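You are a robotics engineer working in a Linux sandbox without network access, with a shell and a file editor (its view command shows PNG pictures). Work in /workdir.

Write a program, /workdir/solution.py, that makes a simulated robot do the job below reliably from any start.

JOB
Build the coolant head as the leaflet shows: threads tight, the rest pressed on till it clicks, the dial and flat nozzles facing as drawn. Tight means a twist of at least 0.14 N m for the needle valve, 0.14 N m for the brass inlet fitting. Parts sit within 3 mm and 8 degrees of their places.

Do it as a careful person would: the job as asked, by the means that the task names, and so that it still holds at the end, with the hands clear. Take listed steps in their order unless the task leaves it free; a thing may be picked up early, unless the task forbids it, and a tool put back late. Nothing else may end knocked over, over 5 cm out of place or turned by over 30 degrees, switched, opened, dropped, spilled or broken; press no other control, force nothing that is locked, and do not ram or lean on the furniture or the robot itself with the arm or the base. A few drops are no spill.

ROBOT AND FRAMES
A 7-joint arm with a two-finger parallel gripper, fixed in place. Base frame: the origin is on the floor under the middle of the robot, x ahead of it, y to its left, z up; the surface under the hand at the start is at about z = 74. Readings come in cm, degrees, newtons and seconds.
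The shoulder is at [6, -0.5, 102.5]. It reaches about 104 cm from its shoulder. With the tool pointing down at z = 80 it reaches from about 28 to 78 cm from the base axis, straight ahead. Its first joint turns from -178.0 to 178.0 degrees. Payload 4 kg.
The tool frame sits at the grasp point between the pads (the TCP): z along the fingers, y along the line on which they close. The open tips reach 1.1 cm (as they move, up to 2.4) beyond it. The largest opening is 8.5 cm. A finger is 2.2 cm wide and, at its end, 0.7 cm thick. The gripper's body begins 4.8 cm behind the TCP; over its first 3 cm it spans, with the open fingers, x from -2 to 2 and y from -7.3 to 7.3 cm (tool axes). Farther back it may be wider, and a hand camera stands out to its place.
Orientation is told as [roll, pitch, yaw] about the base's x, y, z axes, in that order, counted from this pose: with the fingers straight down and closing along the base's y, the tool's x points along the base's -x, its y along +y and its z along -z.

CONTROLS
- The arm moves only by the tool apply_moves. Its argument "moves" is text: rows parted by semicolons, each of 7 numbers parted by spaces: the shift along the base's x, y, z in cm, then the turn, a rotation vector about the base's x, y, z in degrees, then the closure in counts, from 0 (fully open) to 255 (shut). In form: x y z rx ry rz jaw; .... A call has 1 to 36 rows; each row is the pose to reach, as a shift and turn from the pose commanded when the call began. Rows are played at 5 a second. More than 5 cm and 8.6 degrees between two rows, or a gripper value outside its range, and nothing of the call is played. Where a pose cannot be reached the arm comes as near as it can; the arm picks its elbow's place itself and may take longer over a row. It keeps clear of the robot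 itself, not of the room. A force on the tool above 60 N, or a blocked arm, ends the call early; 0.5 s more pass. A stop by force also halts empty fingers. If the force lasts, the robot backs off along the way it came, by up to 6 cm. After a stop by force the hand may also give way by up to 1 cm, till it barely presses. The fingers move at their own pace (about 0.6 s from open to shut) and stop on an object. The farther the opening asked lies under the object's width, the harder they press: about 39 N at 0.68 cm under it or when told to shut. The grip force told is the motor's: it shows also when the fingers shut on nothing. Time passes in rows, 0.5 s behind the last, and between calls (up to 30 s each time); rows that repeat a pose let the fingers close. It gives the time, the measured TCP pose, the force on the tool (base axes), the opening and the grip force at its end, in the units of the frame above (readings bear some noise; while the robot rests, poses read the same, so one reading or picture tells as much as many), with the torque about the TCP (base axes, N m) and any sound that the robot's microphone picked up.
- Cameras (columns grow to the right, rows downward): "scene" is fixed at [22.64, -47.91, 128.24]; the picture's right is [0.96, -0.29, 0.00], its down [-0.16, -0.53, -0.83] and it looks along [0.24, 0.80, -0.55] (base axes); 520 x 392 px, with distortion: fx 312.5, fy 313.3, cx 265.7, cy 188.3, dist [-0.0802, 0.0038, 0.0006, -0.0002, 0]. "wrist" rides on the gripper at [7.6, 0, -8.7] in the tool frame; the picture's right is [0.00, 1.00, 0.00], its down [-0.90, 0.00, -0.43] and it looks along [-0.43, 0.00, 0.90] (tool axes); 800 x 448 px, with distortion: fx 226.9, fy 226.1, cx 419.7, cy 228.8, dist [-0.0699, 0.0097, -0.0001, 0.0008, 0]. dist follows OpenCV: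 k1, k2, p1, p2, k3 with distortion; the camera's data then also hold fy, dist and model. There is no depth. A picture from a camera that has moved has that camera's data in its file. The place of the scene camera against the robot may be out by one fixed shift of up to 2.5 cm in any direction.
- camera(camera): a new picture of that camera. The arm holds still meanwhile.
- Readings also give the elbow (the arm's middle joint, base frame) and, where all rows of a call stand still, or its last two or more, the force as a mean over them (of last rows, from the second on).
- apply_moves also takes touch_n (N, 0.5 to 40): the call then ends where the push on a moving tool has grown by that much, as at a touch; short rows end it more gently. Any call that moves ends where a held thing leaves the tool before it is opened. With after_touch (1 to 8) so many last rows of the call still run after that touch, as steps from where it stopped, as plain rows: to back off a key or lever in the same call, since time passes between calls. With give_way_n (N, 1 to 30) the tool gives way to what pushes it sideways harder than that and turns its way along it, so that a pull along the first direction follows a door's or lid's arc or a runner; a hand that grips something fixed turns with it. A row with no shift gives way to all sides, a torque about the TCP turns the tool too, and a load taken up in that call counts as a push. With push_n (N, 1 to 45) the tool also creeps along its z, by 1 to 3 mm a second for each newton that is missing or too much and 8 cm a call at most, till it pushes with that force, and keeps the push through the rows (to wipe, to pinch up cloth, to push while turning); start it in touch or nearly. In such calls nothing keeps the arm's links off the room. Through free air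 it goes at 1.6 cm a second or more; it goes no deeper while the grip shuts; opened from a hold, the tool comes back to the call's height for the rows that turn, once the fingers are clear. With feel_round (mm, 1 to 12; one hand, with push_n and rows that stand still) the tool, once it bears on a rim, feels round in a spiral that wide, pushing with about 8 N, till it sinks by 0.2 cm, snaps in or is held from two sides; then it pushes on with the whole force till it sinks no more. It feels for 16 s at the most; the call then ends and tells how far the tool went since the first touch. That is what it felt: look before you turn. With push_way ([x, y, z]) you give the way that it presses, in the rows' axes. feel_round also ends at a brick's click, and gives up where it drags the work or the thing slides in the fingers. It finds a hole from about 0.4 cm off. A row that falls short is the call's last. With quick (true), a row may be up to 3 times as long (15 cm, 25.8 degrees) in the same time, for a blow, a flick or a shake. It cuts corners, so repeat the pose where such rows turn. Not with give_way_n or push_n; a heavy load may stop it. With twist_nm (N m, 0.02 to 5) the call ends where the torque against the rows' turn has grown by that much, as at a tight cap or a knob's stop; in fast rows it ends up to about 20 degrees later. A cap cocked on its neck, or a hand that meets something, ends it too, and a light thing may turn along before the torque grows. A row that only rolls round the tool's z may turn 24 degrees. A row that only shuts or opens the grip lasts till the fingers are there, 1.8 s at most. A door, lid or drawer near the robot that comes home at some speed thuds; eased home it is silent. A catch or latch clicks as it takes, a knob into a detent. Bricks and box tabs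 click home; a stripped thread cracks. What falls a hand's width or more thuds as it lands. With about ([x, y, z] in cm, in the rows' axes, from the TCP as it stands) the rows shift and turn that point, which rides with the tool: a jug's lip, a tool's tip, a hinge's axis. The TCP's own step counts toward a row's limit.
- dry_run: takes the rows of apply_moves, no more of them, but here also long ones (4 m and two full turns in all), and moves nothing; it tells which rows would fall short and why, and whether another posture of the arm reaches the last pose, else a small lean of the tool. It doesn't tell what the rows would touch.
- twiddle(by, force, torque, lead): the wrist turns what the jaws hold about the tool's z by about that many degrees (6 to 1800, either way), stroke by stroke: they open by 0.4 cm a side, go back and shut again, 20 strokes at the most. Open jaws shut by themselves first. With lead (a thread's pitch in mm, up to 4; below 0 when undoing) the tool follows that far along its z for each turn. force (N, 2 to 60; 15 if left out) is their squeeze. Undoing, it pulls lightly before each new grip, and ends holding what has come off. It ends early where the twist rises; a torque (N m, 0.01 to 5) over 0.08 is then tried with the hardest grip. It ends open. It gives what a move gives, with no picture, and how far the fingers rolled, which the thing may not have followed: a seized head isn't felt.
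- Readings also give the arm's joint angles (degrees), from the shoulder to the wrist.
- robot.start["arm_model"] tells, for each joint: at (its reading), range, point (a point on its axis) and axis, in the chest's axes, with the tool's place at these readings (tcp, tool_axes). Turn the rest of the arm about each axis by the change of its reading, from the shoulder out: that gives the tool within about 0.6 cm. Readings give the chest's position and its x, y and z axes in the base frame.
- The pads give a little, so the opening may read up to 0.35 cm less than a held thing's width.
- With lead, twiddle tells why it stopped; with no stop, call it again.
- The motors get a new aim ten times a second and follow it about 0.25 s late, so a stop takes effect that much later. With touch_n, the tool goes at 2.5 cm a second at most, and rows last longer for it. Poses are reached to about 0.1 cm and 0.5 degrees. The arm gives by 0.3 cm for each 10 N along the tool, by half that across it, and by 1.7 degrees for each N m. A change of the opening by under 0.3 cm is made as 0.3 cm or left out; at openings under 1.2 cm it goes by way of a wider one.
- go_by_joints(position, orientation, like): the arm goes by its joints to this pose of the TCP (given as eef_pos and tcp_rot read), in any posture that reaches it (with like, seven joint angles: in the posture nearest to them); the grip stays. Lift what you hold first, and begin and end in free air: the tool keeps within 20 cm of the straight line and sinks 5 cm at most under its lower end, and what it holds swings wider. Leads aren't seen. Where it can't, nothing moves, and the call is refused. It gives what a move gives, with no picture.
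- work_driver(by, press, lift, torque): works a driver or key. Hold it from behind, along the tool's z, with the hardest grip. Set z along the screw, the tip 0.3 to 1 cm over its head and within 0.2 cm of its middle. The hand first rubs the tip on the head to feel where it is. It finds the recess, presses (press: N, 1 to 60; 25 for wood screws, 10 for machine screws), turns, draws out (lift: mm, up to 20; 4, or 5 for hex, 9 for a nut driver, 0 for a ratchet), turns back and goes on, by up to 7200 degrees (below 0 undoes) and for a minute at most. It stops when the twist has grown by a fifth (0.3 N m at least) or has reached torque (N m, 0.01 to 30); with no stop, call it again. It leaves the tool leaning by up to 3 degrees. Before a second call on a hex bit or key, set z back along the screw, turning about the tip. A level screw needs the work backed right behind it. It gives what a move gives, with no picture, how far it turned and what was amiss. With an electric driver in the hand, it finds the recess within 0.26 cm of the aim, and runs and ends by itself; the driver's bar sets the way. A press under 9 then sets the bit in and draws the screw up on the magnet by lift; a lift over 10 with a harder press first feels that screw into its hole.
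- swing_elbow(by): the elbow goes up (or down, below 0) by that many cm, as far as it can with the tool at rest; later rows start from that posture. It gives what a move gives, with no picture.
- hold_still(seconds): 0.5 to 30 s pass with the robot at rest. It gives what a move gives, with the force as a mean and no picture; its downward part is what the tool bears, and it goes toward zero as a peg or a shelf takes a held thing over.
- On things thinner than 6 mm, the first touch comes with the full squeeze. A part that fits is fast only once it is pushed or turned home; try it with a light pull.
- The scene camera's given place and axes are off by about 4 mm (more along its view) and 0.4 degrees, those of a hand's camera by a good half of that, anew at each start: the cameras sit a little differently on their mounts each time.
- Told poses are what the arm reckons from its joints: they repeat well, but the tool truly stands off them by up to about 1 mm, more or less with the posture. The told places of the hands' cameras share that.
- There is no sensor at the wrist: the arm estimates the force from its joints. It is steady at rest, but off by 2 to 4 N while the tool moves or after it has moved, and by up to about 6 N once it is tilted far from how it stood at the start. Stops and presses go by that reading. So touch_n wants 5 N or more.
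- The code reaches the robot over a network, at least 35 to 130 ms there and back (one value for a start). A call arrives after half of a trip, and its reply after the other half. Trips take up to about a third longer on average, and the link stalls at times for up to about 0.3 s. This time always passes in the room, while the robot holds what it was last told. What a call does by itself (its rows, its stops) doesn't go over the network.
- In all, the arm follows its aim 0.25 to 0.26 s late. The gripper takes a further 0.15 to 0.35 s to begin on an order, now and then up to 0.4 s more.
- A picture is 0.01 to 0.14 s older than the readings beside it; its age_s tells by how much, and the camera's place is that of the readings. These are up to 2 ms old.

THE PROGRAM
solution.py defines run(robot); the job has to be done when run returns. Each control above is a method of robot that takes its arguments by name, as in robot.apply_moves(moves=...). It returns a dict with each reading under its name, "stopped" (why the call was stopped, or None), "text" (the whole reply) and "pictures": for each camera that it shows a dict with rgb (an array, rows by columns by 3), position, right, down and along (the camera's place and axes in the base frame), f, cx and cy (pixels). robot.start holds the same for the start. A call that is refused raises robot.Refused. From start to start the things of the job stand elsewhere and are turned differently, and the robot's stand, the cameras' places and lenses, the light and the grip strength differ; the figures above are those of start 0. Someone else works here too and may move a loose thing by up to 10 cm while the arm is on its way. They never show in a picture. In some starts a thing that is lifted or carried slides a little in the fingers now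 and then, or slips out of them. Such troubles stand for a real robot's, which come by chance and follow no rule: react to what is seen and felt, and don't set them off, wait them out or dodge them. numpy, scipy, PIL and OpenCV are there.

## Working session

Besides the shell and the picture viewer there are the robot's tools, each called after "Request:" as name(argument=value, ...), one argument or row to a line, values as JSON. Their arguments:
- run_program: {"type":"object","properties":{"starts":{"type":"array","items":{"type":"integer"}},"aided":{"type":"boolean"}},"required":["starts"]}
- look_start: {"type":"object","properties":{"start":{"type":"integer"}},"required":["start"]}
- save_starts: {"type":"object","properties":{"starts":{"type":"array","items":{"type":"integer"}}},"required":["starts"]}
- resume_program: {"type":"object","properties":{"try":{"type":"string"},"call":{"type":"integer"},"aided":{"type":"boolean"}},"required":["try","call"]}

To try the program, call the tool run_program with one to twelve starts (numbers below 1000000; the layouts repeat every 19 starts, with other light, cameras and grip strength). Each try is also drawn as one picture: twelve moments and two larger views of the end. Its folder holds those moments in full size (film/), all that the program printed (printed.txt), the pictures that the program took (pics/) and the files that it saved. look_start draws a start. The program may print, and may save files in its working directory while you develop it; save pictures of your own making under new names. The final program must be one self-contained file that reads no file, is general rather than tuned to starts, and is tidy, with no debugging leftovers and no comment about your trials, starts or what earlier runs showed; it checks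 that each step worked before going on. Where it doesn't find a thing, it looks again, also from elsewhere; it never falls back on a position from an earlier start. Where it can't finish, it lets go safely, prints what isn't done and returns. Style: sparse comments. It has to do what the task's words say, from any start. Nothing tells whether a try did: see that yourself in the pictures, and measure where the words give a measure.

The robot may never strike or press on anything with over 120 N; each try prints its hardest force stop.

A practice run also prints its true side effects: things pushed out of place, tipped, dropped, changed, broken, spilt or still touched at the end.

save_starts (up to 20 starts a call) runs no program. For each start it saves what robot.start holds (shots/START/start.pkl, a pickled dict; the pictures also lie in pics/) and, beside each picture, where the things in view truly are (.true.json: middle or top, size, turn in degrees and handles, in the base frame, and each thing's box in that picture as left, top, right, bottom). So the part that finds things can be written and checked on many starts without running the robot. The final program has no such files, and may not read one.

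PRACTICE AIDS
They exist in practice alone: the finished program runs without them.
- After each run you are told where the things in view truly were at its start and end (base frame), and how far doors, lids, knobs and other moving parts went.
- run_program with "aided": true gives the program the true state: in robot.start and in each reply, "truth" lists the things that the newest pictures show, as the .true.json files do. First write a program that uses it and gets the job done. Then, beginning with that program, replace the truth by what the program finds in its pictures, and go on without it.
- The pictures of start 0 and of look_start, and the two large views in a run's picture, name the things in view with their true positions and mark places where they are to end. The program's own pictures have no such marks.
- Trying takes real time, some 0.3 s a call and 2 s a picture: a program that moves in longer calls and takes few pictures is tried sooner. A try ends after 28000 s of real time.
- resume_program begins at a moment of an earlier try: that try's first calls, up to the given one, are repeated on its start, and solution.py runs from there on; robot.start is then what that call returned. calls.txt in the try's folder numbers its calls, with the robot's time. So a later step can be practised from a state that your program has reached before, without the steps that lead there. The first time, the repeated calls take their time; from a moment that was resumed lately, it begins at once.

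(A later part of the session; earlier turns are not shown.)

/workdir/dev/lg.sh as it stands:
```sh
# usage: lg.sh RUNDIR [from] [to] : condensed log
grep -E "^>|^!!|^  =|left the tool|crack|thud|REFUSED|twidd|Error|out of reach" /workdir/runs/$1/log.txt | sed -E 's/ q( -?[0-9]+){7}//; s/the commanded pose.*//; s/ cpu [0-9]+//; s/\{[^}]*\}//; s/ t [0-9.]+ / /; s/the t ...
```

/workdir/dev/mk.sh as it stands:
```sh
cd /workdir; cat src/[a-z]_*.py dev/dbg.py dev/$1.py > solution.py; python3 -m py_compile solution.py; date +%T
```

Request:
run_program(
  starts=[118,119,120,121,122,123,124,125],
)

```text
start 118: the program ran to its end; ended at 1720 s after 746 calls; force stops 0; side effects: none; picture: runs/048_start118/film.png
truly, at the start (base frame, cm): needle valve middle [46.7, 36.7, 75.1], turned 133.0 degrees; needle valve middle [47.1, 31.4, 75.1], turned 166.0 degrees; needle valve middle [59.2, 46.4, 75.1], turned -171.0 degrees; needle valve middle [48.6, 21.3, 75.1], turned 11.0 degrees; brass inlet fitting middle [72.4, 17.7, 75.2], turned 18.0 degrees; black stopper middle [66.9, 49.0, 75.0], turned -84.0 degrees; pressure gauge middle [63.6, -30.3, 75.1], turned -162.0 degrees; stub coolant hose middle [45.1, -14.4, 75.0], turned -77.0 degrees; short coolant hose middle [65.9, -5.5, 79.6], turned -102.0 degrees; medium coolant hose middle [62.8, -19.5, 81.1], turned -102.0 degrees; long coolant hose middle [64.8, -10.1, 82.5], turned -102.0 degrees; needle nozzle middle [53.7, -32.0, 74.7], turned 119.0 degrees; round nozzle middle [51.8, -42.8, 74.9], turned -166.0 degrees; flat nozzle middle [73.8, 7.3, 74.8], turned 103.0 degrees; fan nozzle middle [44.0, -32.5, 74.8], turned -156.0 degrees; valve block middle [60.7, 35.9, 75.2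], turned -101.0 degrees
truly, at the end (base frame, cm): needle valve middle [54.2, 2.3, 78.3], turned -130.0 degrees; needle valve middle [54.2, 7.7, 78.3], turned -119.0 degrees; needle valve middle [54.2, -3.1, 78.3], turned -129.0 degrees; needle valve middle [54.2, 13.1, 78.3], turned -118.0 degrees; brass inlet fitting middle [56.5, 18.5, 78.8], turned -135.0 degrees; black stopper middle [54.2, -8.5, 77.4], turned -168.0 degrees; pressure gauge middle [58.8, -8.5, 79.4], turned -90.0 degrees; stub coolant hose middle [58.8, 13.1, 79.2], turned -175.0 degrees; short coolant hose middle [58.8, 7.7, 80.7], turned -12.0 degrees; medium coolant hose middle [58.8, 2.3, 82.1], turned -101.0 degrees; long coolant hose middle [58.8, -3.1, 83.6], turned 169.0 degrees; needle nozzle middle [58.8, 13.1, 84.3], turned 179.0 degrees; round nozzle middle [58.8, 7.7, 86.3], turned -14.0 degrees; flat nozzle middle [58.7, 2.3, 89.4], turned 90.0 degrees; fan nozzle middle [58.7, -3.1, 92.4], turned 90.0 degrees; hose block middle [64.8, -10.1, 75.2], turned -102.0 degrees
trying again: on the way, the held thing left the tool; the commanded pose is now the measured one
the coolant head is built

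start 119: the program ran to its end; ended at 1652 s after 710 calls; force stops 0; side effects: none; picture: runs/048_start119/film.png
truly, at the start (base frame, cm): needle valve middle [52.8, 53.0, 75.1], turned 128.0 degrees; needle valve middle [47.1, 34.6, 75.1], turned -79.0 degrees; needle valve middle [71.1, 34.0, 75.1], turned 129.0 degrees; needle valve middle [46.3, 23.0, 75.1], turned -50.0 degrees; brass inlet fitting middle [68.9, 11.0, 75.2], turned -119.0 degrees; black stopper middle [60.0, 51.2, 75.0], turned 20.0 degrees; pressure gauge middle [49.2, 15.0, 75.1], turned 0.0 degrees; stub coolant hose middle [50.8, 2.6, 75.0], turned 83.0 degrees; short coolant hose middle [74.1, -11.5, 79.6], turned -91.0 degrees; medium coolant hose middle [73.9, -25.9, 81.1], turned -91.0 degrees; long coolant hose middle [74.0, -16.3, 82.5], turned -91.0 degrees; needle nozzle middle [63.8, -13.9, 74.7], turned -79.0 degrees; round nozzle middle [64.5, -1.3, 74.9], turned -5.0 degrees; flat nozzle middle [37.9, -8.3, 74.8], turned 50.0 degrees; fan nozzle middle [37.1, -21.6, 74.8], turned -130.0 degrees; hose block middle [74.0, -16.3, 75.2], turned -91.0 degrees
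truly, at the end (base frame, cm): needle valve middle [54.2, 7.3, 78.3], turned -145.0 degrees; needle valve middle [54.2, 18.1, 78.3], turned -174.0 degrees; needle valve middle [54.2, 1.9, 78.3], turned -143.0 degrees; needle valve middle [54.2, 12.7, 78.3], turned -129.0 degrees; brass inlet fitting middle [56.5, 23.5, 78.8], turned -135.0 degrees; black stopper middle [54.2, -3.5, 77.4], turned -171.0 degrees; pressure gauge middle [58.8, -3.5, 79.4], turned -90.0 degrees; stub coolant hose middle [58.8, 18.1, 79.2], turned -110.0 degrees; short coolant hose middle [58.8, 12.7, 80.7], turned -1.0 degrees; medium coolant hose middle [58.8, 7.3, 82.1], turned 1.0 degrees; long coolant hose middle [58.8, 1.9, 83.6], turned -16.0 degrees; needle nozzle middle [58.8, 18.1, 84.3], turned 169.0 degrees; round nozzle middle [58.8, 12.7, 86.3], turned 153.0 degrees; flat nozzle middle [58.8, 7.3, 89.4], turned 90.0 degrees; fan nozzle middle [58.8, 1.9, 92.3], turned 90.0 degrees; hose block middle [74.0, -16.3, 75.2], turned -91.0 degrees
the coolant head is built

start 120: the program ran to its end; ended at 1769 s after 738 calls; force stops 0; side effects: none; picture: runs/048_start120/film.png
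truly, at the start (base frame, cm): needle valve middle [64.3, 43.5, 75.1], turned 151.0 degrees; needle valve middle [62.9, 78.2, 75.1], turned 111.0 degrees; needle valve middle [67.7, 67.9, 75.1], turned 70.0 degrees; needle valve middle [57.0, 50.0, 75.1], turned 63.0 degrees; brass inlet fitting middle [47.8, 55.1, 75.2], turned 106.0 degrees; black stopper middle [32.6, 58.7, 75.0], turned -168.0 degrees; pressure gauge middle [33.5, 29.3, 75.1], turned 104.0 degrees; stub coolant hose middle [64.1, 30.5, 75.0], turned -154.0 degrees; short coolant hose middle [60.6, 13.7, 79.6], turned -89.0 degrees; medium coolant hose middle [60.9, -0.7, 81.1], turned -89.0 degrees; long coolant hose middle [60.7, 8.9, 82.5], turned -89.0 degrees; needle nozzle middle [59.3, 40.8, 74.7], turned 89.0 degrees; round nozzle middle [49.5, -14.9, 74.9], turned -78.0 degrees; flat nozzle middle [43.0, 31.4, 74.8], turned 146.0 degrees; fan nozzle middle [61.1, -14.7, 74.8], turned -136.0 degrees; hose block middle [60.7, 8.9, 75.2], turned -89.0 degrees
truly, at the end (base frame, cm): needle valve middle [49.2, 43.1, 78.3], turned -143.0 degrees; needle valve middle [49.2, 37.7, 78.3], turned -107.0 degrees; needle valve middle [49.2, 32.3, 78.3], turned -117.0 degrees; needle valve middle [49.2, 26.9, 78.3], turned -130.0 degrees; brass inlet fitting middle [51.5, 48.5, 78.8], turned -132.0 degrees; black stopper middle [49.2, 21.5, 77.4], turned -127.0 degrees; pressure gauge middle [53.8, 21.5, 79.4], turned -90.0 degrees; stub coolant hose middle [53.8, 43.1, 79.2], turned -61.0 degrees; short coolant hose middle [53.8, 37.7, 80.7], turned 32.0 degrees; medium coolant hose middle [53.8, 32.3, 82.1], turned -59.0 degrees; long coolant hose middle [53.8, 26.9, 83.6], turned -61.0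 degrees; needle nozzle middle [53.7, 43.1, 84.3], turned -167.0 degrees; round nozzle middle [53.8, 37.7, 86.3], turned -170.0 degrees; flat nozzle middle [53.8, 32.3, 89.4], turned 90.0 degrees; fan nozzle middle [53.8, 26.9, 92.3], turned 90.0 degrees; hose block middle [60.7, 8.9, 75.2], turned -89.0 degrees
the coolant head is built

start 121: the program ran to its end; ended at 1907 s after 805 calls; force stops 0; side effects: none; picture: runs/048_start121/film.png
truly, at the start (base frame, cm): needle valve middle [49.4, 47.8, 75.1], turned 41.0 degrees; needle valve middle [60.6, 28.6, 75.1], turned 172.0 degrees; needle valve middle [71.0, 8.5, 75.1], turned -142.0 degrees; needle valve middle [63.6, 52.4, 75.1], turned 131.0 degrees; brass inlet fitting middle [67.8, 37.3, 75.2], turned 147.0 degrees; black stopper middle [74.2, 21.0, 75.0], turned 10.0 degrees; pressure gauge middle [67.1, 10.6, 75.1], turned -105.0 degrees; stub coolant hose middle [64.4, -24.8, 75.0], turned -64.0 degrees; short coolant hose middle [72.7, -7.7, 79.6], turned -94.0 degrees; medium coolant hose middle [71.8, -22.0, 81.1], turned -94.0 degrees; long coolant hose middle [72.4, -12.5, 82.5], turned -94.0 degrees; needle nozzle middle [71.5, 4.1, 74.7], turned 1.0 degrees; round nozzle middle [53.9, -34.9, 74.9], turned -85.0 degrees; flat nozzle middle [44.3, 12.0, 74.8], turned 52.0 degrees; fan nozzle middle [46.5, -24.4, 74.8], turned 33.0 degrees; hose block middle [72.4, -12.5, 75.2], turned -94.0 degrees
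truly, at the end (base frame, cm): needle valve middle [54.2, 18.1, 78.3], turned -154.0 degrees; needle valve middle [54.2, 1.9, 78.3], turned -148.0 degrees; needle valve middle [54.2, 7.3, 78.3], turned -113.0 degrees; needle valve middle [54.2, 12.7, 78.3], turned -145.0 degrees; brass inlet fitting middle [56.5, 23.5, 78.8], turned -135.0 degrees; black stopper middle [54.2, -3.5, 77.4], turned -145.0 degrees; pressure gauge middle [58.8, -3.5, 79.4], turned -90.0 degrees; stub coolant hose middle [58.8, 18.1, 79.2], turned -6.0 degrees; short coolant hose middle [58.8, 12.7, 80.7], turned 3.0 degrees; medium coolant hose middle [58.8, 7.3, 82.1], turned 100.0 degrees; long coolant hose middle [58.8, 1.9, 83.6], turned 80.0 degrees; needle nozzle middle [58.8, 18.1, 84.3], turned 179.0 degrees; round nozzle middle [58.8, 12.7, 86.3], turned -151.0 degrees; flat nozzle middle [58.8, 7.3, 89.4], turned 89.0 degrees; fan nozzle middle [58.8, 1.9, 92.3], turned 90.0 degrees; hose block middle [72.4, -12.5, 75.2], turned -94.0 degrees
the coolant head is built

start 122: the program ran to its end; ended at 1753 s after 751 calls; force stops 0; side effects: none; picture: runs/048_start122/film.png
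truly, at the start (base frame, cm): needle valve middle [45.6, 34.2, 75.1], turned -173.0 degrees; needle valve middle [43.8, 28.3, 75.1], turned -125.0 degrees; needle valve middle [70.4, 44.1, 75.1], turned -18.0 degrees; needle valve middle [46.1, 24.1, 75.1], turned 108.0 degrees; brass inlet fitting middle [66.3, 35.8, 75.2], turned -133.0 degrees; black stopper middle [59.1, 23.4, 75.0], turned 62.0 degrees; pressure gauge middle [66.9, 23.2, 75.1], turned 20.0 degrees; stub coolant hose middle [62.9, 13.3, 75.0], turned 159.0 degrees; short coolant hose middle [61.4, -7.9, 79.6], turned -105.0 degrees; medium coolant hose middle [57.6, -21.8, 81.1], turned -105.0 degrees; long coolant hose middle [60.1, -12.6, 82.5], turned -105.0 degrees; needle nozzle middle [80.1, -13.1, 74.7], turned -114.0 degrees; round nozzle middle [51.7, -29.9, 74.9], turned -157.0 degrees; flat nozzle middle [48.0, -14.8, 74.8], turned 95.0 degrees; fan nozzle middle [67.5, 7.3, 74.8], turned 165.0 degrees; valve block middle [56.0, 44.5, 75.2], turned -90.0 degrees
truly, at the end (base frame, cm): needle valve middle [49.2, 12.3, 78.3], turned -77.0 degrees; needle valve middle [49.2, 23.1, 78.3], turned 155.0 degrees; needle valve middle [49.2, 17.7, 78.3], turned -14.0 degrees; needle valve middle [49.2, 6.9, 78.3], turned -109.0 degrees; brass inlet fitting middle [51.5, 28.5, 78.8], turned 152.0 degrees; black stopper middle [49.2, 1.5, 77.4], turned -109.0 degrees; pressure gauge middle [53.8, 1.5, 79.4], turned -90.0 degrees; stub coolant hose middle [53.8, 23.1, 79.2], turned -58.0 degrees; short coolant hose middle [53.8, 17.7, 80.7], turned 2.0 degrees; medium coolant hose middle [53.8, 12.3, 82.1], turned -91.0 degrees; long coolant hose middle [53.8, 6.9, 83.6], turned 92.0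 degrees; needle nozzle middle [53.7, 23.0, 84.4], turned 179.0 degrees; round nozzle middle [53.7, 17.7, 86.3], turned 150.0 degrees; flat nozzle middle [53.7, 12.3, 89.4], turned 90.0 degrees; fan nozzle middle [53.8, 6.9, 92.3], turned -90.0 degrees; hose block middle [60.1, -12.6, 75.2], turned -105.0 degrees
trying again: the round nozzle slipped out
trying again: on the way, the held thing left the tool; the commanded pose is now the measured one
the coolant head is built

start 123: the program ran to its end; ended at 1787 s after 780 calls; force stops 0; side effects: none; picture: runs/048_start123/film.png
truly, at the start (base frame, cm): needle valve middle [48.4, 23.0, 75.1], turned 155.0 degrees; needle valve middle [68.9, 18.9, 75.1], turned -107.0 degrees; needle valve middle [53.6, 30.0, 75.1], turned 44.0 degrees; needle valve middle [65.7, 34.1, 75.1], turned -122.0 degrees; brass inlet fitting middle [67.3, 14.1, 75.2], turned 97.0 degrees; black stopper middle [70.7, -10.3, 75.0], turned -112.0 degrees; pressure gauge middle [53.5, -49.3, 75.1], turned -61.0 degrees; stub coolant hose middle [72.7, -57.9, 75.0], turned 154.0 degrees; short coolant hose middle [71.7, -26.2, 79.6], turned -90.0 degrees; medium coolant hose middle [71.8, -40.6, 81.1], turned -90.0 degrees; long coolant hose middle [71.8, -31.0, 82.5], turned -90.0 degrees; needle nozzle middle [63.7, -12.0, 74.7], turned 33.0 degrees; round nozzle middle [46.3, -55.2, 74.9], turned -93.0 degrees; flat nozzle middle [55.9, -34.4, 74.8], turned 35.0 degrees; fan nozzle middle [46.7, -37.7, 74.8], turned 147.0 degrees; valve block middle [59.5, 20.0, 75.2], turned -90.0 degrees
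truly, at the end (base frame, cm): needle valve middle [54.2, -1.9, 78.3], turned 148.0 degrees; needle valve middle [54.2, -18.1, 78.3], turned 117.0 degrees; needle valve middle [54.2, -12.7, 78.3], turned -110.0 degrees; needle valve middle [54.2, -7.3, 78.3], turned -145.0 degrees; brass inlet fitting middle [56.5, 3.5, 78.8], turned -132.0 degrees; black stopper middle [54.2, -23.5, 77.4], turned -124.0 degrees; pressure gauge middle [58.8, -23.5, 79.4], turned -90.0 degrees; stub coolant hose middle [58.8, -1.9, 79.2], turned 178.0 degrees; short coolant hose middle [58.8, -7.3, 80.7], turned -30.0 degrees; medium coolant hose middle [58.8, -12.7, 82.1], turned -104.0 degrees; long coolant hose middle [58.8, -18.1, 83.6], turned -23.0 degrees; needle nozzle middle [58.7, -1.9, 84.4], turned 133.0 degrees; round nozzle middle [58.8, -7.3, 86.3], turned 46.0 degrees; flat nozzle middle [58.7, -12.7, 89.4], turned 90.0 degrees; fan nozzle middle [58.8, -18.1, 92.3], turned 90.0 degrees; hose block middle [71.8, -31.0, 75.2], turned -90.0 degrees
trying again: the inlet fitting did not go into its seat
trying again: the stopper is not where it was
trying again: there is no clear way for the hand
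the coolant head is built

start 124: the program ran to its end; ended at 1829 s after 781 calls; force stops 0; side effects: ch valve3 on the floor; picture: runs/048_start124/film.png
truly, at the start (base frame, cm): needle valve middle [58.2, 31.3, 75.1], turned 90.0 degrees; needle valve middle [45.5, 23.8, 75.1], turned -124.0 degrees; needle valve middle [41.5, 49.8, 75.1], turned 101.0 degrees; needle valve middle [67.7, 50.9, 75.1], turned -140.0 degrees; brass inlet fitting middle [42.5, 44.1, 75.2], turned 4.0 degrees; pressure gauge middle [73.3, 7.4, 75.1], turned 19.0 degrees; stub coolant hose middle [41.4, -24.1, 75.0], turned -60.0 degrees; short coolant hose middle [58.5, 5.5, 79.6], turned -101.0 degrees; medium coolant hose middle [55.8, -8.7, 81.1], turned -101.0 degrees; long coolant hose middle [57.6, 0.8, 82.5], turned -101.0 degrees; needle nozzle middle [78.9, -6.1, 74.7], turned 111.0 degrees; round nozzle middle [66.8, -20.4, 74.9], turned 169.0 degrees; flat nozzle middle [82.1, 11.9, 74.8], turned 173.0 degrees; fan nozzle middle [66.2, 21.3, 74.8], turned 153.0 degrees; valve block middle [56.0, 54.5, 75.2], turned -90.0 degrees
truly, at the end (base frame, cm): needle valve middle [49.2, 22.3, 78.3], turned -106.0 degrees; needle valve middle [49.2, 27.7, 78.3], turned -152.0 degrees; needle valve middle [49.2, 33.1, 78.3], turned -108.0 degrees; needle valve middle [-71.7, -0.9, 1.3], turned -134.0 degrees; brass inlet fitting middle [42.5, 44.1, 75.2], turned 4.0 degrees; pressure gauge middle [73.3, 7.4, 75.1], turned 19.0 degrees; stub coolant hose middle [41.4, -24.1, 75.0], turned -60.0 degrees; short coolant hose middle [58.5, 5.5, 79.6], turned -101.0 degrees; medium coolant hose middle [55.8, -8.7, 81.1], turned -101.0 degrees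; long coolant hose middle [57.6, 0.8, 82.5], turned -101.0 degrees; needle nozzle middle [78.9, -6.1, 74.7], turned 111.0 degrees; round nozzle middle [66.8, -20.4, 74.9], turned 169.0 degrees; flat nozzle middle [82.1, 11.9, 74.8], turned 173.0 degrees; fan nozzle middle [66.2, 21.3, 74.8], turned 153.0 degrees; hose block middle [57.6, 0.8, 75.2], turned -101.0 degrees
trying again: on the way, the held thing left the tool; the commanded pose is now the measured one
trying again: the needle valve slipped out
trying again: the needle valve is nowhere to be seen
trying again: the needle valve is nowhere to be seen
trying again: the needle valve is nowhere to be seen
trying again: the needle valve is nowhere to be seen
trying again: the needle valve is nowhere to be seen
trying again: the needle valve is nowhere to be seen
trying again: the needle valve is nowhere to be seen
trying again: the needle valve is nowhere to be seen
trying again: the needle valve is nowhere to be seen
trying again: the needle valve is nowhere to be seen
trying again: the needle valve is nowhere to be seen
giving up: the needle valve could not be fitted
not done: needle valve, inlet fitting, stopper, pressure gauge, stub hose, short hose, medium hose, long hose, needle nozzle, round nozzle, flat nozzle, fan nozzle

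start 125: the program ran to its end; ended at 1732 s after 701 calls; force stops 0; side effects: none; picture: runs/048_start125/film.png
truly, at the start (base frame, cm): needle valve middle [63.3, 22.2, 75.1], turned 155.0 degrees; needle valve middle [74.8, 16.5, 75.1], turned 87.0 degrees; needle valve middle [67.6, 6.8, 75.1], turned 136.0 degrees; needle valve middle [72.1, 46.1, 75.1], turned 40.0 degrees; brass inlet fitting middle [48.3, 35.2, 75.2], turned 93.0 degrees; black stopper middle [41.1, 48.5, 75.0], turned -10.0 degrees; pressure gauge middle [41.2, -17.7, 75.1], turned 14.0 degrees; stub coolant hose middle [73.6, -8.2, 75.0], turned -52.0 degrees; short coolant hose middle [66.0, -8.4, 79.6], turned -91.0 degrees; medium coolant hose middle [65.9, -22.8, 81.1], turned -91.0 degrees; long coolant hose middle [66.0, -13.2, 82.5], turned -91.0 degrees; needle nozzle middle [40.4, -7.5, 74.7], turned 89.0 degrees; round nozzle middle [84.8, -21.4, 74.9], turned -73.0 degrees; flat nozzle middle [41.5, 9.7, 74.8], turned -16.0 degrees; fan nozzle middle [46.3, -7.4, 74.8], turned 160.0 degrees; valve block middle [61.0, 39.5, 75.2], turned -90.0 degrees
truly, at the end (base frame, cm): needle valve middle [54.2, 1.9, 78.3], turned -108.0 degrees; needle valve middle [54.2, 18.1, 78.3], turned 156.0 degrees; needle valve middle [54.2, 7.3, 78.3], turned -134.0 degrees; needle valve middle [54.2, 12.7, 78.3], turned -122.0 degrees; brass inlet fitting middle [56.5, 23.5, 78.8], turned 156.0 degrees; black stopper middle [54.2, -3.5, 77.4], turned -133.0 degrees; pressure gauge middle [58.8, -3.5, 79.4], turned -90.0 degrees; stub coolant hose middle [58.8, 18.1, 79.2], turned -163.0 degrees; short coolant hose middle [58.8, 12.7, 80.7], turned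 8.0 degrees; medium coolant hose middle [58.8, 7.3, 82.1], turned -76.0 degrees; long coolant hose middle [58.8, 1.9, 83.6], turned 73.0 degrees; needle nozzle middle [58.8, 18.1, 84.3], turned 150.0 degrees; round nozzle middle [58.8, 12.7, 86.3], turned -103.0 degrees; flat nozzle middle [58.8, 7.3, 89.4], turned 90.0 degrees; fan nozzle middle [58.8, 1.9, 92.3], turned 90.0 degrees; hose block middle [66.0, -13.2, 75.2], turned -90.0 degrees
trying again: on the way, the held thing left the tool; the commanded pose is now the measured one
trying again: the fan nozzle has shifted in the fingers
the coolant head is built
```

```bash
cd /workdir; ls runs/048_start124 runs/048_start124/film; n=$(grep -n "left the tool" runs/048_start124/calls.txt | head -1 | cut -d: -f1); echo $n; wc -l runs/048_start124/calls.txt; ls runs/048_start124/pics | grep png | tr '\n' ' ' | cut -c1-900; sed -n 175,260p runs/048_start124/calls.txt | cut -c1-230
```

```text
runs/048_start124:
calls.txt
film
film.png
pics
printed.txt
solution.py

runs/048_start124/film:
00_0s.png
01_36s.png
02_104s.png
03_133s.png
04_273s.png
05_384s.png
06_531s.png
07_824s.png
08_1145s.png
09_1343s.png
10_1573s.png
11_1829s.png

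781 runs/048_start124/calls.txt
000_scene.png 000_wrist.png 005_wrist.png 010_wrist.png 013_wrist.png 019_wrist.png 027_wrist.png 030_wrist.png 035_wrist.png 037_wrist.png 039_wrist.png 042_wrist.png 044_wrist.png 046_wrist.png 049_wrist.png 051_wrist.png 056_wrist.png 073_wrist.png 086_wrist.png 105_wrist.png 125_wrist.png 129_wrist.png 133_wrist.png 140_wrist.png 143_wrist.png 147_wrist.png 152_wrist.png 154_wrist.png 156_wrist.png 158_wrist.png 160_wrist.png 162_wrist.png 164_wrist.png 167_wrist.png 173_wrist.png 186_wrist.png 189_wrist.png 193_wrist.png 198_wrist.png 225_wrist.png 240_wrist.png 251_wrist.png 266_wrist.png 286_wrist.png 301_wrist.png 312_wrist.png 328_wrist.png 332_wrist.png 336_wrist.png 342_wrist.png 345_wrist.png 350_wrist.png 354_wrist.png 356_wrist.png 358_wrist.png 360_wrist.png 362_wrist.png 364_wrist.png 366_wrist.png 368_wrist.png 372_wrist.png 377_wrist.png 381_wrist.png 387_wrist.png 390_
175 447.1 s go_by_joints
176 449.1 s go_by_joints
177 450.9 s go_by_joints
178 452.9 s go_by_joints
179 454.8 s go_by_joints
180 456.7 s go_by_joints
181 458.6 s go_by_joints
182 460.6 s go_by_joints
183 462.5 s go_by_joints
184 464.5 s go_by_joints
185 466.3 s apply_moves
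186 468.2 s apply_moves
187 470.0 s apply_moves
188 471.4 s apply_moves
189 473.5 s apply_moves
190 475.1 s apply_moves
191 477.5 s go_by_joints
192 479.7 s go_by_joints
193 479.9 s camera
194 481.9 s apply_moves
195 482.8 s apply_moves
196 485.2 s apply_moves
197 486.8 s apply_moves
198 488.3 s apply_moves
199 490.4 s go_by_joints
200 492.4 s go_by_joints
201 494.4 s go_by_joints
202 496.4 s go_by_joints
203 498.4 s go_by_joints
204 500.3 s go_by_joints
205 502.1 s go_by_joints
206 503.8 s go_by_joints
207 503.9 s camera
208 505.4 s apply_moves
209 506.2 s apply_moves
210 507.9 s apply_moves
211 513.3 s apply_moves
212 514.9 s apply_moves
213 516.4 s apply_moves
214 518.2 s apply_moves
215 520.8 s go_by_joints
216 523.3 s go_by_joints
217 525.9 s go_by_joints
218 526.0 s camera
219 527.8 s apply_moves
220 528.6 s apply_moves
221 531.0 s apply_moves
222 595.1 s twiddle
223 621.8 s twiddle
224 623.0 s apply_moves
225 624.5 s apply_moves
226 627.1 s apply_moves
227 629.3 s go_by_joints
228 631.6 s go_by_joints
229 632.8 s apply_moves
230 632.9 s camera
231 635.3 s apply_moves
232 636.1 s apply_moves
233 638.5 s apply_moves
234 640.2 s apply_moves
235 641.6 s apply_moves
236 643.2 s go_by_joints
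237 644.7 s go_by_joints
238 646.1 s go_by_joints
239 647.4 s go_by_joints
240 649.4 s apply_moves
241 651.3 s apply_moves
242 652.9 s apply_moves
243 654.3 s apply_moves
244 656.3 s apply_moves
245 659.2 s go_by_joints
246 662.2 s go_by_joints
247 665.2 s go_by_joints
248 667.0 s apply_moves
249 667.1 s camera
250 669.1 s apply_moves
251 670.0 s apply_moves
252 672.4 s apply_moves
253 674.2 s apply_moves
254 675.7 s apply_moves
255 677.8 s go_by_joints
256 679.7 s go_by_joints
257 681.7 s go_by_joints
258 683.8 s go_by_joints
259 685.8 s go_by_joints
260 687.7 s go_by_joints
```

```bash
cd /workdir; cp solution.py final_048.py; sh dev/mk.sh j1
```

```text
05:17:40
```

Request:
run_program(
  starts=[124,123],
)

```text
start 124: the program ran to its end; ended at 2005 s after 842 calls; force stops 0; side effects: none; picture: runs/049_start124/film.png
truly, at the start (base frame, cm): needle valve middle [58.2, 31.3, 75.1], turned 90.0 degrees; needle valve middle [45.5, 23.8, 75.1], turned -124.0 degrees; needle valve middle [41.5, 49.8, 75.1], turned 101.0 degrees; needle valve middle [67.7, 50.9, 75.1], turned -140.0 degrees; brass inlet fitting middle [42.5, 44.1, 75.2], turned 4.0 degrees; pressure gauge middle [73.3, 7.4, 75.1], turned 19.0 degrees; stub coolant hose middle [41.4, -24.1, 75.0], turned -60.0 degrees; short coolant hose middle [58.5, 5.5, 79.6], turned -101.0 degrees; medium coolant hose middle [55.8, -8.7, 81.1], turned -101.0 degrees; long coolant hose middle [57.6, 0.8, 82.5], turned -101.0 degrees; needle nozzle middle [78.9, -6.1, 74.7], turned 111.0 degrees; round nozzle middle [66.8, -20.4, 74.9], turned 169.0 degrees; flat nozzle middle [82.1, 11.9, 74.8], turned 173.0 degrees; fan nozzle middle [66.2, 21.3, 74.8], turned 153.0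 degrees; valve block middle [56.0, 54.5, 75.2], turned -90.0 degrees
truly, at the end (base frame, cm): needle valve middle [49.2, 16.9, 78.3], turned -61.0 degrees; needle valve middle [49.2, 22.3, 78.3], turned -78.0 degrees; needle valve middle [49.2, 33.1, 78.3], turned -104.0 degrees; needle valve middle [49.2, 27.7, 78.3], turned -130.0 degrees; brass inlet fitting middle [51.5, 38.5, 78.8], turned -134.0 degrees; black stopper middle [49.2, 11.5, 77.4], turned -111.0 degrees; pressure gauge middle [53.8, 11.5, 79.4], turned -91.0 degrees; stub coolant hose middle [53.8, 33.1, 79.2], turned -176.0 degrees; short coolant hose middle [53.8, 27.7, 80.7], turned 2.0 degrees; medium coolant hose middle [53.8, 22.3, 82.1], turned 107.0 degrees; long coolant hose middle [53.8, 16.9, 83.6], turned -87.0 degrees; needle nozzle middle [53.8, 33.1, 84.3], turned 171.0 degrees; round nozzle middle [53.8, 27.7, 86.3], turned 172.0 degrees; flat nozzle middle [53.8, 22.3, 89.4], turned 90.0 degrees; fan nozzle middle [53.9, 16.9, 92.3], turned 90.0 degrees; hose block middle [57.6, 0.8, 75.2], turned -101.0 degrees
trying again: the needle valve slipped out
trying again: the stub hose is not where it was
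the coolant head is built

start 123: the program ran to its end; ended at 1653 s after 699 calls; force stops 1, the hardest at 60 N; side effects: none; picture: runs/049_start123/film.png
truly, at the start (base frame, cm): needle valve middle [48.4, 23.0, 75.1], turned 155.0 degrees; needle valve middle [68.9, 18.9, 75.1], turned -107.0 degrees; needle valve middle [53.6, 30.0, 75.1], turned 44.0 degrees; needle valve middle [65.7, 34.1, 75.1], turned -122.0 degrees; brass inlet fitting middle [67.3, 14.1, 75.2], turned 97.0 degrees; black stopper middle [70.7, -10.3, 75.0], turned -112.0 degrees; pressure gauge middle [53.5, -49.3, 75.1], turned -61.0 degrees; stub coolant hose middle [72.7, -57.9, 75.0], turned 154.0 degrees; short coolant hose middle [71.7, -26.2, 79.6], turned -90.0 degrees; medium coolant hose middle [71.8, -40.6, 81.1], turned -90.0 degrees; long coolant hose middle [71.8, -31.0, 82.5], turned -90.0 degrees; needle nozzle middle [63.7, -12.0, 74.7], turned 33.0 degrees; round nozzle middle [46.3, -55.2, 74.9], turned -93.0 degrees; flat nozzle middle [55.9, -34.4, 74.8], turned 35.0 degrees; fan nozzle middle [46.7, -37.7, 74.8], turned 147.0 degrees; valve block middle [59.5, 20.0, 75.2], turned -90.0 degrees
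truly, at the end (base frame, cm): needle valve middle [54.2, -1.9, 78.3], turned 148.0 degrees; needle valve middle [54.2, -18.1, 78.3], turned 119.0 degrees; needle valve middle [54.2, -12.7, 78.3], turned -110.0 degrees; needle valve middle [54.2, -7.3, 78.3], turned -159.0 degrees; brass inlet fitting middle [56.5, 3.5, 78.8], turned 162.0 degrees; black stopper middle [54.2, -23.5, 77.4], turned -148.0 degrees; pressure gauge middle [58.8, -23.5, 79.4], turned -90.0 degrees; stub coolant hose middle [58.8, -1.9, 79.2], turned 179.0 degrees; short coolant hose middle [58.8, -7.3, 80.7], turned -30.0 degrees; medium coolant hose middle [58.8, -12.7, 82.1], turned -90.0 degrees; long coolant hose middle [58.8, -18.1, 83.6], turned -30.0 degrees; needle nozzle middle [58.7, -1.8, 84.3], turned 134.0 degrees; round nozzle middle [58.8, -7.3, 86.3], turned 109.0 degrees; flat nozzle middle [58.7, -12.7, 89.4], turned 90.0 degrees; fan nozzle middle [58.8, -18.1, 92.3], turned 90.0 degrees; hose block middle [71.8, -31.0, 75.2], turned -90.0 degrees
trying again: there is no clear way for the hand
the coolant head is built
```

```bash
cd /workdir; awk '{printf "%s%s ", $1, substr($4,1,1)}' runs/048_start124/calls.txt | cut -c1-1700; echo; sh dev/lg.sh 049_start123 | grep -n -B14 -A10 "no clear way" | cut -c1-220 | head -60; grep -n -i -E "force on the tool|above 60|stopped: [^TN]" runs/049_start123/log.txt | cut -c1-200 | head -20
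```

```text
1g 2g 3g 4c 5g 6g 7g 8c 9g 10c 11g 12g 13g 14a 15c 16a 17g 18g 19g 20a 21c 22g 23c 24g 25g 26g 27c 28g 29c 30g 31c 32g 33c 34g 35c 36g 37c 38g 39c 40g 41c 42a 43g 44g 45c 46a 47a 48a 49a 50a 51g 52g 53g 54g 55g 56g 57g 58c 59a 60a 61a 62a 63a 64a 65a 66g 67g 68g 69c 70a 71a 72a 73t 74t 75a 76a 77a 78g 79g 80g 81g 82g 83g 84c 85a 86a 87a 88a 89a 90g 91g 92g 93g 94g 95g 96a 97a 98a 99a 100g 101g 102c 103g 104g 105c 106g 107g 108g 109c 110g 111g 112g 113g 114g 115c 116g 117g 118c 119g 120g 121g 122c 123g 124g 125g 126c 127g 128c 129g 130c 131g 132c 133g 134c 135g 136c 137g 138c 139g 140c 141a 142g 143g 144a 145c 146a 147a 148a 149a 150a 151a 152a 153a 154a 155g 156g 157c 158g 159g 160c 161g 162g 163g 164c 165a 166g 167g 168c 169a 170a 171a 172a 173a 174g 175g 176g 177g 178g 179g 180g 181g 182g 183g 184g 185a 186a 187a 188a 189a 190a 191g 192g 193c 194a 195a 196a 197a 198a 199g 200g 201g 202g 203g 204g 205g 206g 207c 208a 209a 210a 211a 212a 213a 214a 215g 216g 217g 218c 219a 220a 221a 222t 223t 224a 225a 226a 227g 228g 229a 230c 231a 232a 233a 234a 235a 236g 237g 238g 239g 240a 241a 242a 243a 244a 245g 246g 247g 248a 249c 250a 251a 252a 253a 254a 255g 256g 257g 258g 259g 260g 261g 262g 263g 264c 265a 266a 267a 268a 269a 270a 271a 272g 273g 274c 275a 276a 277a 278t 279t 280a 281a 282a 283g 284g 285g 286g 287g 288c 289g 290g 291g 292c 293g 294g 295g 296c 297g 298g 299g 300g 301g 302c 303g 304g 305c 306g 307g 308g 309c 310g 311g 312g 313c 314g 315c 316g 317c 318g 319c 320g 321c 322g 323c 324g 325c 326g 327c 328g 329g 330g 331c 332g 333g 334g 335c 336g 337g 338g 339c 340g 341g 342g 343g 344g 345c 346g 347g 348c 349g 350g 351g 352c 353g 354g 355g 356c 357g 358c 359g 360c 361g 362

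91- = push 10 feel lat -0.05 rad -0.06 dz -1.35 held Fz 1.6 sunk 1.49
92- = push 30 lat 0.08 rad 0.10 dz -0.16 CLICK Fz 2.8 sunk 1.64
93- = letgo end [ 0.11 -0.09 -1.64]
94-> take long hose G(r0.0 c0.1 t15 w2.0 o4.4 sq1)
95- = refit 29 long hose like 0.97 sight 0.99 moved [ 0.04 -0.35 0. ] turn 0.3 
96- = route low_route ok dq [ -1 -32 -5 57 -9 -31 60] z 94 94 99 99 96 ends 96 0.0s
97- = inhand 30 long hose like 0.96 -> 0.97 (0.97) lat -0.09 ax -0.16 turn 0.3
98- = push 30 lat -0.06 rad 0.01 dz -0.15 CLICK Fz 1.5 sunk 1.62
99- = letgo end [ 0.25 -0.12 -1.62]
100-> drag needle nozzle 
101-> find_again needle nozzle 
102-> take needle nozzle G(r1.6 c0.1 t20 w2.1 o4.5 sq0)
103- = refit 31 needle nozzle like 0.94 sight 0.86 moved [-0.16 0.01 0. ] turn 0.7 
104-> lay_down
105:!! lay_down there is no clear way for the hand
106-> lay_down
107- = route low_route ok dq [-34 -31 -3 94 -32 -79 -54] z 93 98 95 89 84 81 ends 93 81 0.0s
108-> take needle nozzle G(r0.0 c1.5 t57 w2.1 o4.5 sq1)
109- = refit 32 needle nozzle like 0.99 sight 0.85 moved [-0.2 0.03 0. ] turn 1.2 
110- = route low_route ok dq [ 69 -21 -17 10 -8 104 48] z 81 85 86 87 89 90 88 ends 88 0.0s
111- #511 go_by_joints REFUSED [54.79 -3.89 89.89] [ 3. 22. -4. 121. 62. 20. 72.]
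112- = inhand 33 needle nozzle like 0.87 -> 0.88 (0.91) lat 0.06 ax -0.03 turn 0.0
113- = push 20 lat -0.02 rad -0.00 dz -0.59 Fz 0.4 sunk 0.82
114- = push 20 feel lat 0.01 rad -0.01 dz -0.17 CLICK held Fz 2.3 sunk 0.92
115- = letgo end [ 0.19 -0.18 -0.92]
85:   #62 apply 8r [0 0 -1.6 0 0 0 255] {'touch_n': 6} t 128.4 p 53.41 -1.12 81.26 q 20 38 0 123 89 34 32 F 3.0 -1.6 0.4 gap 2.57 stopped in row 8: the force on the tool changed by as much as was aske
127:   #96 apply 8r [0 0 -1.6 0 0 0 255] {'touch_n': 6} t 269.7 p 52.88 -8.12 81.15 q -33 44 5 127 -103 48 -15 F 0.9 -0.9 -1.8 gap 2.6 stopped in row 6: the force on the tool changed by as much as was
172:   #133 apply 8r [0 0 -1.6 0 0 0 255] {'touch_n': 6} t 411.7 p 53.6 -13.68 81.83 q -53 59 -8 94 -56 67 -30 F 1.4 0.0 1.7 gap 2.57 stopped in row 6: the force on the tool changed by as much as was 
247:   #195 apply 8r [0 0 -1.6 0 0 0 255] {'touch_n': 6} t 611.7 p 53.9 -17.14 81.39 q 6 40 12 109 48 30 65 F 1.0 -1.8 1.3 gap 2.57 stopped in row 8: the force on the tool changed by as much as was as
314:   #250 apply 8r [0 0 -1.6 0 0 0 255] {'touch_n': 6} t 799.2 p 55.34 4.25 82.77 q 18 37 -8 123 98 36 36 F -0.7 -1.1 1.9 gap 1.48 stopped in row 7: the force on the tool changed by as much as was a
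315:   #251 apply 12r [0 0 0 0 0 0 255] {'push_n': 10, 'push_way': [0, 0, -1], 'feel_round': 5} t 808.3 p 55.49 4.16 82.05 q 18 38 -8 123 98 37 35 F -0.1 -1.9 6.6 gap 1.48 the tool went since the firs
406:   #323 apply 10r [0 0 -2 0 0 0 255] {'touch_n': 6} t 1009.3 p 59.44 -22.31 83.29 q -2 60 7 60 30 79 55 F -3.0 0.9 -0.9 gap 4.2 stops so far: 1, the hardest at 60 N stopped in row 6: the force on 
498:   #396 apply 10r [0 0 -2 0 0 0 255] {'touch_n': 6} t 1137.3 p 58.43 -7.05 85.74 q -5 33 2 102 4 30 -12 F -0.3 1.0 0.3 gap 1.92 stops so far: 1, the hardest at 60 N stopped in row 5: the force on 
531:   #421 apply 10r [0 0 -2 0 0 0 255] {'touch_n': 6} t 1176.9 p 58.39 -12.53 88.53 q -13 31 1 99 1 35 -2 F -1.1 1.4 0.1 gap 1.92 stops so far: 1, the hardest at 60 N stopped in row 6: the force on 
655:   #521 apply 7r [0 0 -1.3 0 0 0 255] {'touch_n': 6} t 1353.3 p 57.57 -1.19 83.51 q 9 39 -11 127 117 43 23 F 2.0 -0.7 0.7 gap 2.01 stops so far: 1, the hardest at 60 N stopped in row 7: the force 
714:   #568 apply 7r [0 0 -1.3 0 0 0 255] {'touch_n': 6} t 1438.8 p 58.78 -5.84 86.4 q 21 52 5 82 45 72 48 F -2.1 2.2 1.2 gap 2.04 stops so far: 1, the hardest at 60 N stopped in row 7: the force on t
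774:   #617 apply 7r [0 0 -1.3 0 0 0 255] {'touch_n': 6} t 1518.7 p 57.54 -12.38 89.16 q -40 32 -37 127 133 25 51 F 1.2 -0.8 2.0 gap 2.07 stops so far: 1, the hardest at 60 N stopped in row 7: the for
823:   #657 apply 7r [0 0 -1.3 0 0 0 255] {'touch_n': 6} t 1590.3 p 57.53 -19.38 92.01 q -54 47 -6 94 -64 67 -43 F -0.5 -1.8 4.4 gap 2.07 stops so far: 1, the hardest at 60 N stopped in row 7: the for
```

View /workdir/runs/048_start124/film.png

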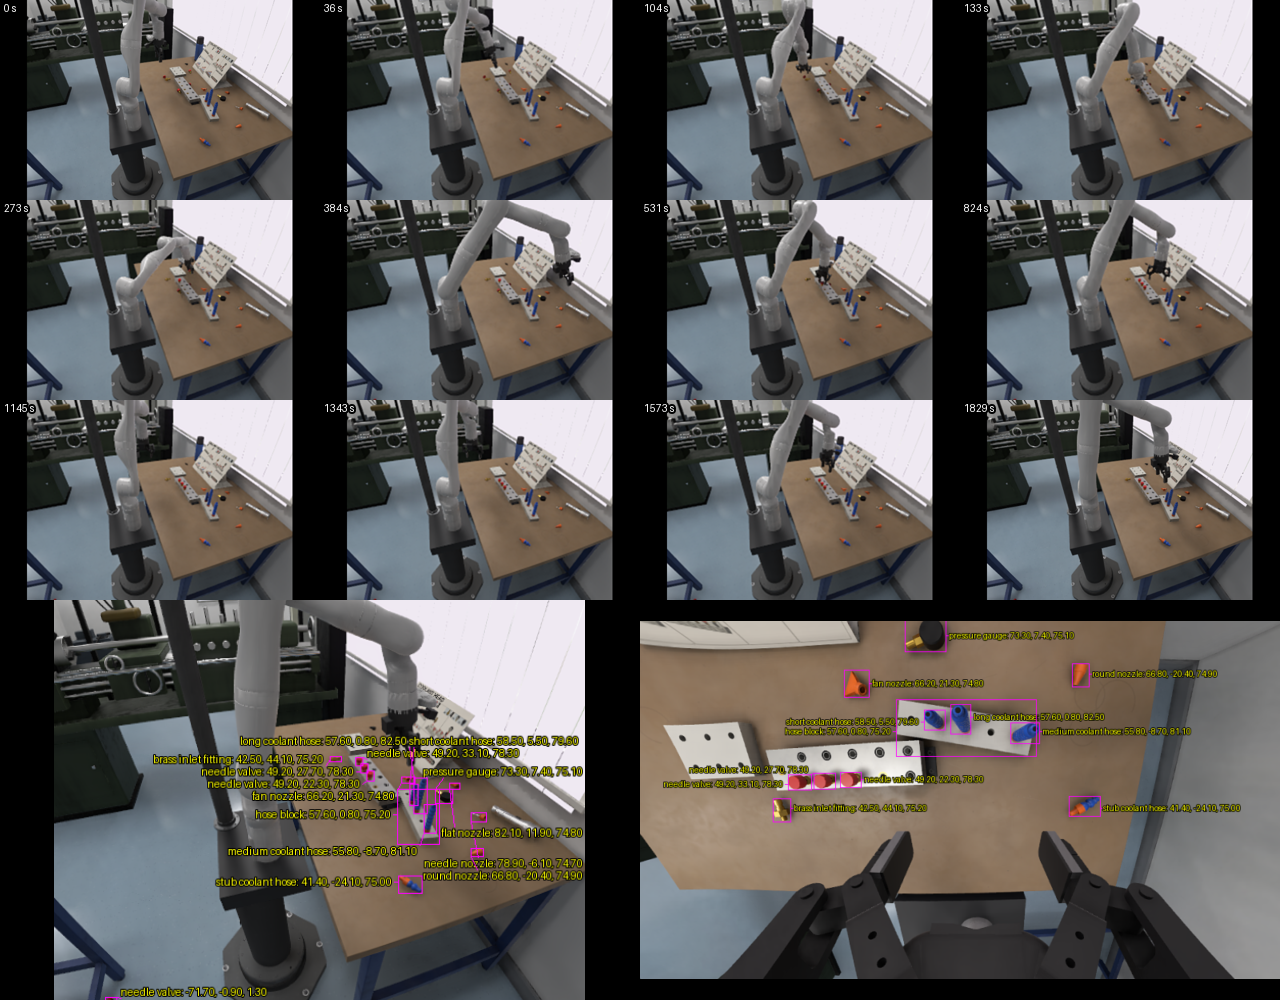

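```bash
cd /workdir; grep -n -B7 -A5 -m1 "hardest at 60" runs/049_start123/log.txt | cut -c1-330; cat > solution.py <<'E'
def run(robot):
    s=robot.start; print(s['text'][:700]); print([(t['name'],t['centre']) for t in s.get('truth',[]) if 'valve' in t['name']])
E
grep -n -A14 -m2 "> take needle valve" runs/049_start124/log.txt | cut -c1-200 | tail -16
```

```text
308-   #245 go_by dq 0 t 792.4 p 53.91 7.92 85.77 q 16 34 -16 110 59 44 68 F -2.3 2.4 -0.9 gap 1.48
309-   #246 go_by dq 0 t 794.8 p 55.25 4.26 85.4 q 17 33 -9 123 92 35 42 F 2.5 1.2 -0.1 gap 1.48
310-   #247 camera
311-  = inhand 15 inlet fitting like 0.89 -> 0.91 (0.91) lat 0.14 ax 0.03 turn 1.2
312-   #248 apply 4r [-0.01 -0.02 -1.9 -1.01 0.59 -0.08 255] {'touch_n': 8} t 796.4 p 55.25 4.25 83.47 q 18 36 -8 123 96 36 38 F -2.2 0.2 0.7 gap 1.48
313-   #249 apply 1r [0 0.01 -0.16 0 0 0 255]  t 797.1 p 55.26 4.23 83.33 q 18 36 -8 123 96 36 38 F -0.1 0.1 2.2 gap 1.48
314-   #250 apply 8r [0 0 -1.6 0 0 0 255] {'touch_n': 6} t 799.2 p 55.34 4.25 82.77 q 18 37 -8 123 98 36 36 F -0.7 -1.1 1.9 gap 1.48 stopped in row 7: the force on the tool changed by as much as was asked; the commanded pose now lies on the ro
315:   #251 apply 12r [0 0 0 0 0 0 255] {'push_n': 10, 'push_way': [0, 0, -1], 'feel_round': 5} t 808.3 p 55.49 4.16 82.05 q 18 38 -8 123 98 37 35 F -0.1 -1.9 6.6 gap 1.48 the tool went since the first touch: [0.19, -0.09, -0.7] stops so far: 1, the hardest at 60 N stopped in row 12: the force on the tool passed its limit at 60 
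316-  = push 10 feel lat 0.02 rad 0.17 dz -0.72   Fz 1.8 sunk 0.86
317-  = letgo end [ 0.24 -0.13 -0.86]
318-   #252 apply 3r [0 0 0 0 0 0 141]  t 809.8 p 55.67 4.07 82.14 q 18 38 -8 122 98 37 35 F -0.0 1.4 1.0 gap 3.76 stops so far: 1, the hardest at 60 N
319-   #253 apply 4r [0 0 4.5 0 0 0 141]  t 811.2 p 55.62 4.07 86.63 q 17 32 -9 121 86 36 48 F 1.1 0.2 -2.2 gap 3.76 stops so far: 1, the hardest at 60 N
320-> fasten inlet fitting cpu 44
--
105:> take needle valve  G(r1.2 c0.1 t20 w4.5 o6.9 sq0) cpu 36
106-   #78 apply 3r [0 0 0 0 0 0 30]  t 261.4 p 49.22 33.11 85.77 q 51 43 24 82 -19 58 -101 F 0.4 0.1 -1.0 gap 7.53
107-   #79 go_by dq 1 t 264.1 p 52.62 36.89 84.82 q 49 48 18 72 -12 60 -63 F -0.8 0.6 -0.7 gap 7.53
108-   #80 go_by dq 0 t 267.0 p 55.85 40.61 83.79 q 48 53 14 62 -7 62 -22 F 0.2 0.9 -0.7 gap 7.53
109-   #81 go_by dq 2 t 269.8 p 58.74 44.16 82.92 q 47 59 8 52 1 64 16 F 0.8 0.9 -2.1 gap 7.53
110-   #82 go_by dq 1 t 272.6 p 61.68 47.31 82.13 q 46 64 5 42 6 65 57 F -0.6 1.0 -2.4 gap 7.53
111-   #83 go_by dq 1 t 275.4 p 64.59 49.73 81.46 q 45 70 1 32 12 67 96 F 0.9 2.4 -2.9 gap 7.53
112-   #84 go_by dq 1 t 278.3 p 67.71 51.15 81.09 q 44 75 -4 22 18 69 136 F -0.2 1.0 -2.7 gap 7.53
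113-   #85 camera
114-  = refit 3 needle valve like 0.97 sight 1.00 mid [67.91 50.97 75.14] moved [-0.03 -0.06  0.  ] turn 0.4 
115-   #86 apply 3r [0 0 0 0 0 0 48]  t 280.8 p 67.72 51.14 81.09 q 44 75 -4 22 18 69 136 F -0.3 1.0 -3.0 gap 6.92
116-   #87 apply 1r [-0.03 -0.05 0 -0.01 0.01 -0.45 48]  t 281.6 p 67.71 51.15 81.08 q 44 75 -4 21 18 69 136 F 0.2 1.1 -2.2 gap 6.92
117-   #88 apply 9r [0 0 -4.5 0 0 0 48] {'touch_n': 8} t 284.0 p 67.71 51.14 76.59 q 44 77 -4 24 18 64 134 F 0.3 0.6 -0.3 gap 6.92
118-   #89 apply 3r [0 0 0 0 0 0 255]  t 285.9 p 67.7 51.14 76.64 q 44 77 -4 24 18 64 134 F 0.2 0.6 -0.4 gap 4.4
119-   #90 apply 4r [0 0 4.5 0 0 0 255]  t 287.3 p 67.67 51.11 81.15 q 44 75 -4 22 18 69 136 F 0.7 2.7 -2.1 gap 4.4
```

Request:
resume_program(
  try="048_start124",
  call=96,
  aided=true,
)

```text
start 124: the program ran to its end; ended at 289 s after 0 calls; force stops 0; side effects: ch valve3 on the floor; picture: runs/050_start124/film.png
truly, at the start (base frame, cm): needle valve middle [58.2, 31.3, 75.1], turned 90.0 degrees; needle valve middle [45.5, 23.8, 75.1], turned -124.0 degrees; needle valve middle [41.5, 49.8, 75.1], turned 101.0 degrees; needle valve middle [67.7, 50.9, 75.1], turned -140.0 degrees; brass inlet fitting middle [42.5, 44.1, 75.2], turned 4.0 degrees; pressure gauge middle [73.3, 7.4, 75.1], turned 19.0 degrees; stub coolant hose middle [41.4, -24.1, 75.0], turned -60.0 degrees; short coolant hose middle [58.5, 5.5, 79.6], turned -101.0 degrees; medium coolant hose middle [55.8, -8.7, 81.1], turned -101.0 degrees; long coolant hose middle [57.6, 0.8, 82.5], turned -101.0 degrees; needle nozzle middle [78.9, -6.1, 74.7], turned 111.0 degrees; round nozzle middle [66.8, -20.4, 74.9], turned 169.0 degrees; flat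 nozzle middle [82.1, 11.9, 74.8], turned 173.0 degrees; fan nozzle middle [66.2, 21.3, 74.8], turned 153.0 degrees; valve block middle [56.0, 54.5, 75.2], turned -90.0 degrees
truly, at the end (base frame, cm): needle valve middle [58.2, 31.3, 75.1], turned 90.0 degrees; needle valve middle [45.5, 23.8, 75.1], turned -124.0 degrees; needle valve middle [49.2, 33.1, 78.3], turned -108.0 degrees; brass inlet fitting middle [42.5, 44.1, 75.2], turned 4.0 degrees; pressure gauge middle [73.3, 7.4, 75.1], turned 19.0 degrees; stub coolant hose middle [41.4, -24.1, 75.0], turned -60.0 degrees; short coolant hose middle [58.5, 5.5, 79.6], turned -101.0 degrees; medium coolant hose middle [55.8, -8.7, 81.1], turned -101.0 degrees; long coolant hose middle [57.6, 0.8, 82.5], turned -101.0 degrees; needle nozzle middle [78.9, -6.1, 74.7], turned 111.0 degrees; round nozzle middle [66.8, -20.4, 74.9], turned 169.0 degrees; flat nozzle middle [82.1, 11.9, 74.8], turned 173.0 degrees; fan nozzle middle [66.2, 21.3, 74.8], turned 153.0 degrees; valve block middle [56.0, 54.5, 75.2], turned -90.0 degrees
t: 289.1
eef_pos: [34.85, 44.04, 82.06]
tcp_rot: [1.2, -7.9, -103.5]
contact_force: [0.5, 2.2, -0.2]
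mean force: [0.51, 2.23, -0.19]
wrist_torque: [-0.47, 0.21, 0.06]
finger_gap: 0.0
grasp_force: 34.9
joint angles: [60.6, 47.2, 3.5, 78.5, 1.2, 61.5, 17.8]
elbow: [21.61, 26.7, 131.01]
joints allow a turn about the tool's z of: [230.0, -190.0]
chest position: [-0.01, 0.01, 102.48]
chest axes: [[1.0, 0.0, 0.0], [0.0, 1.0, 0.0], [0.0, 0.0, 1.0]]
heard: thud
[('needle valve', [58.2, 31.3, 75.1]), ('needle valve', [45.5, 23.8, 75.1]), ('needle valve', [49.2, 33.1, 78.3]), ('needle valve', [6.8, 55.4, 8.8]), ('valve block', [56.0, 54.5, 75.2])]
```

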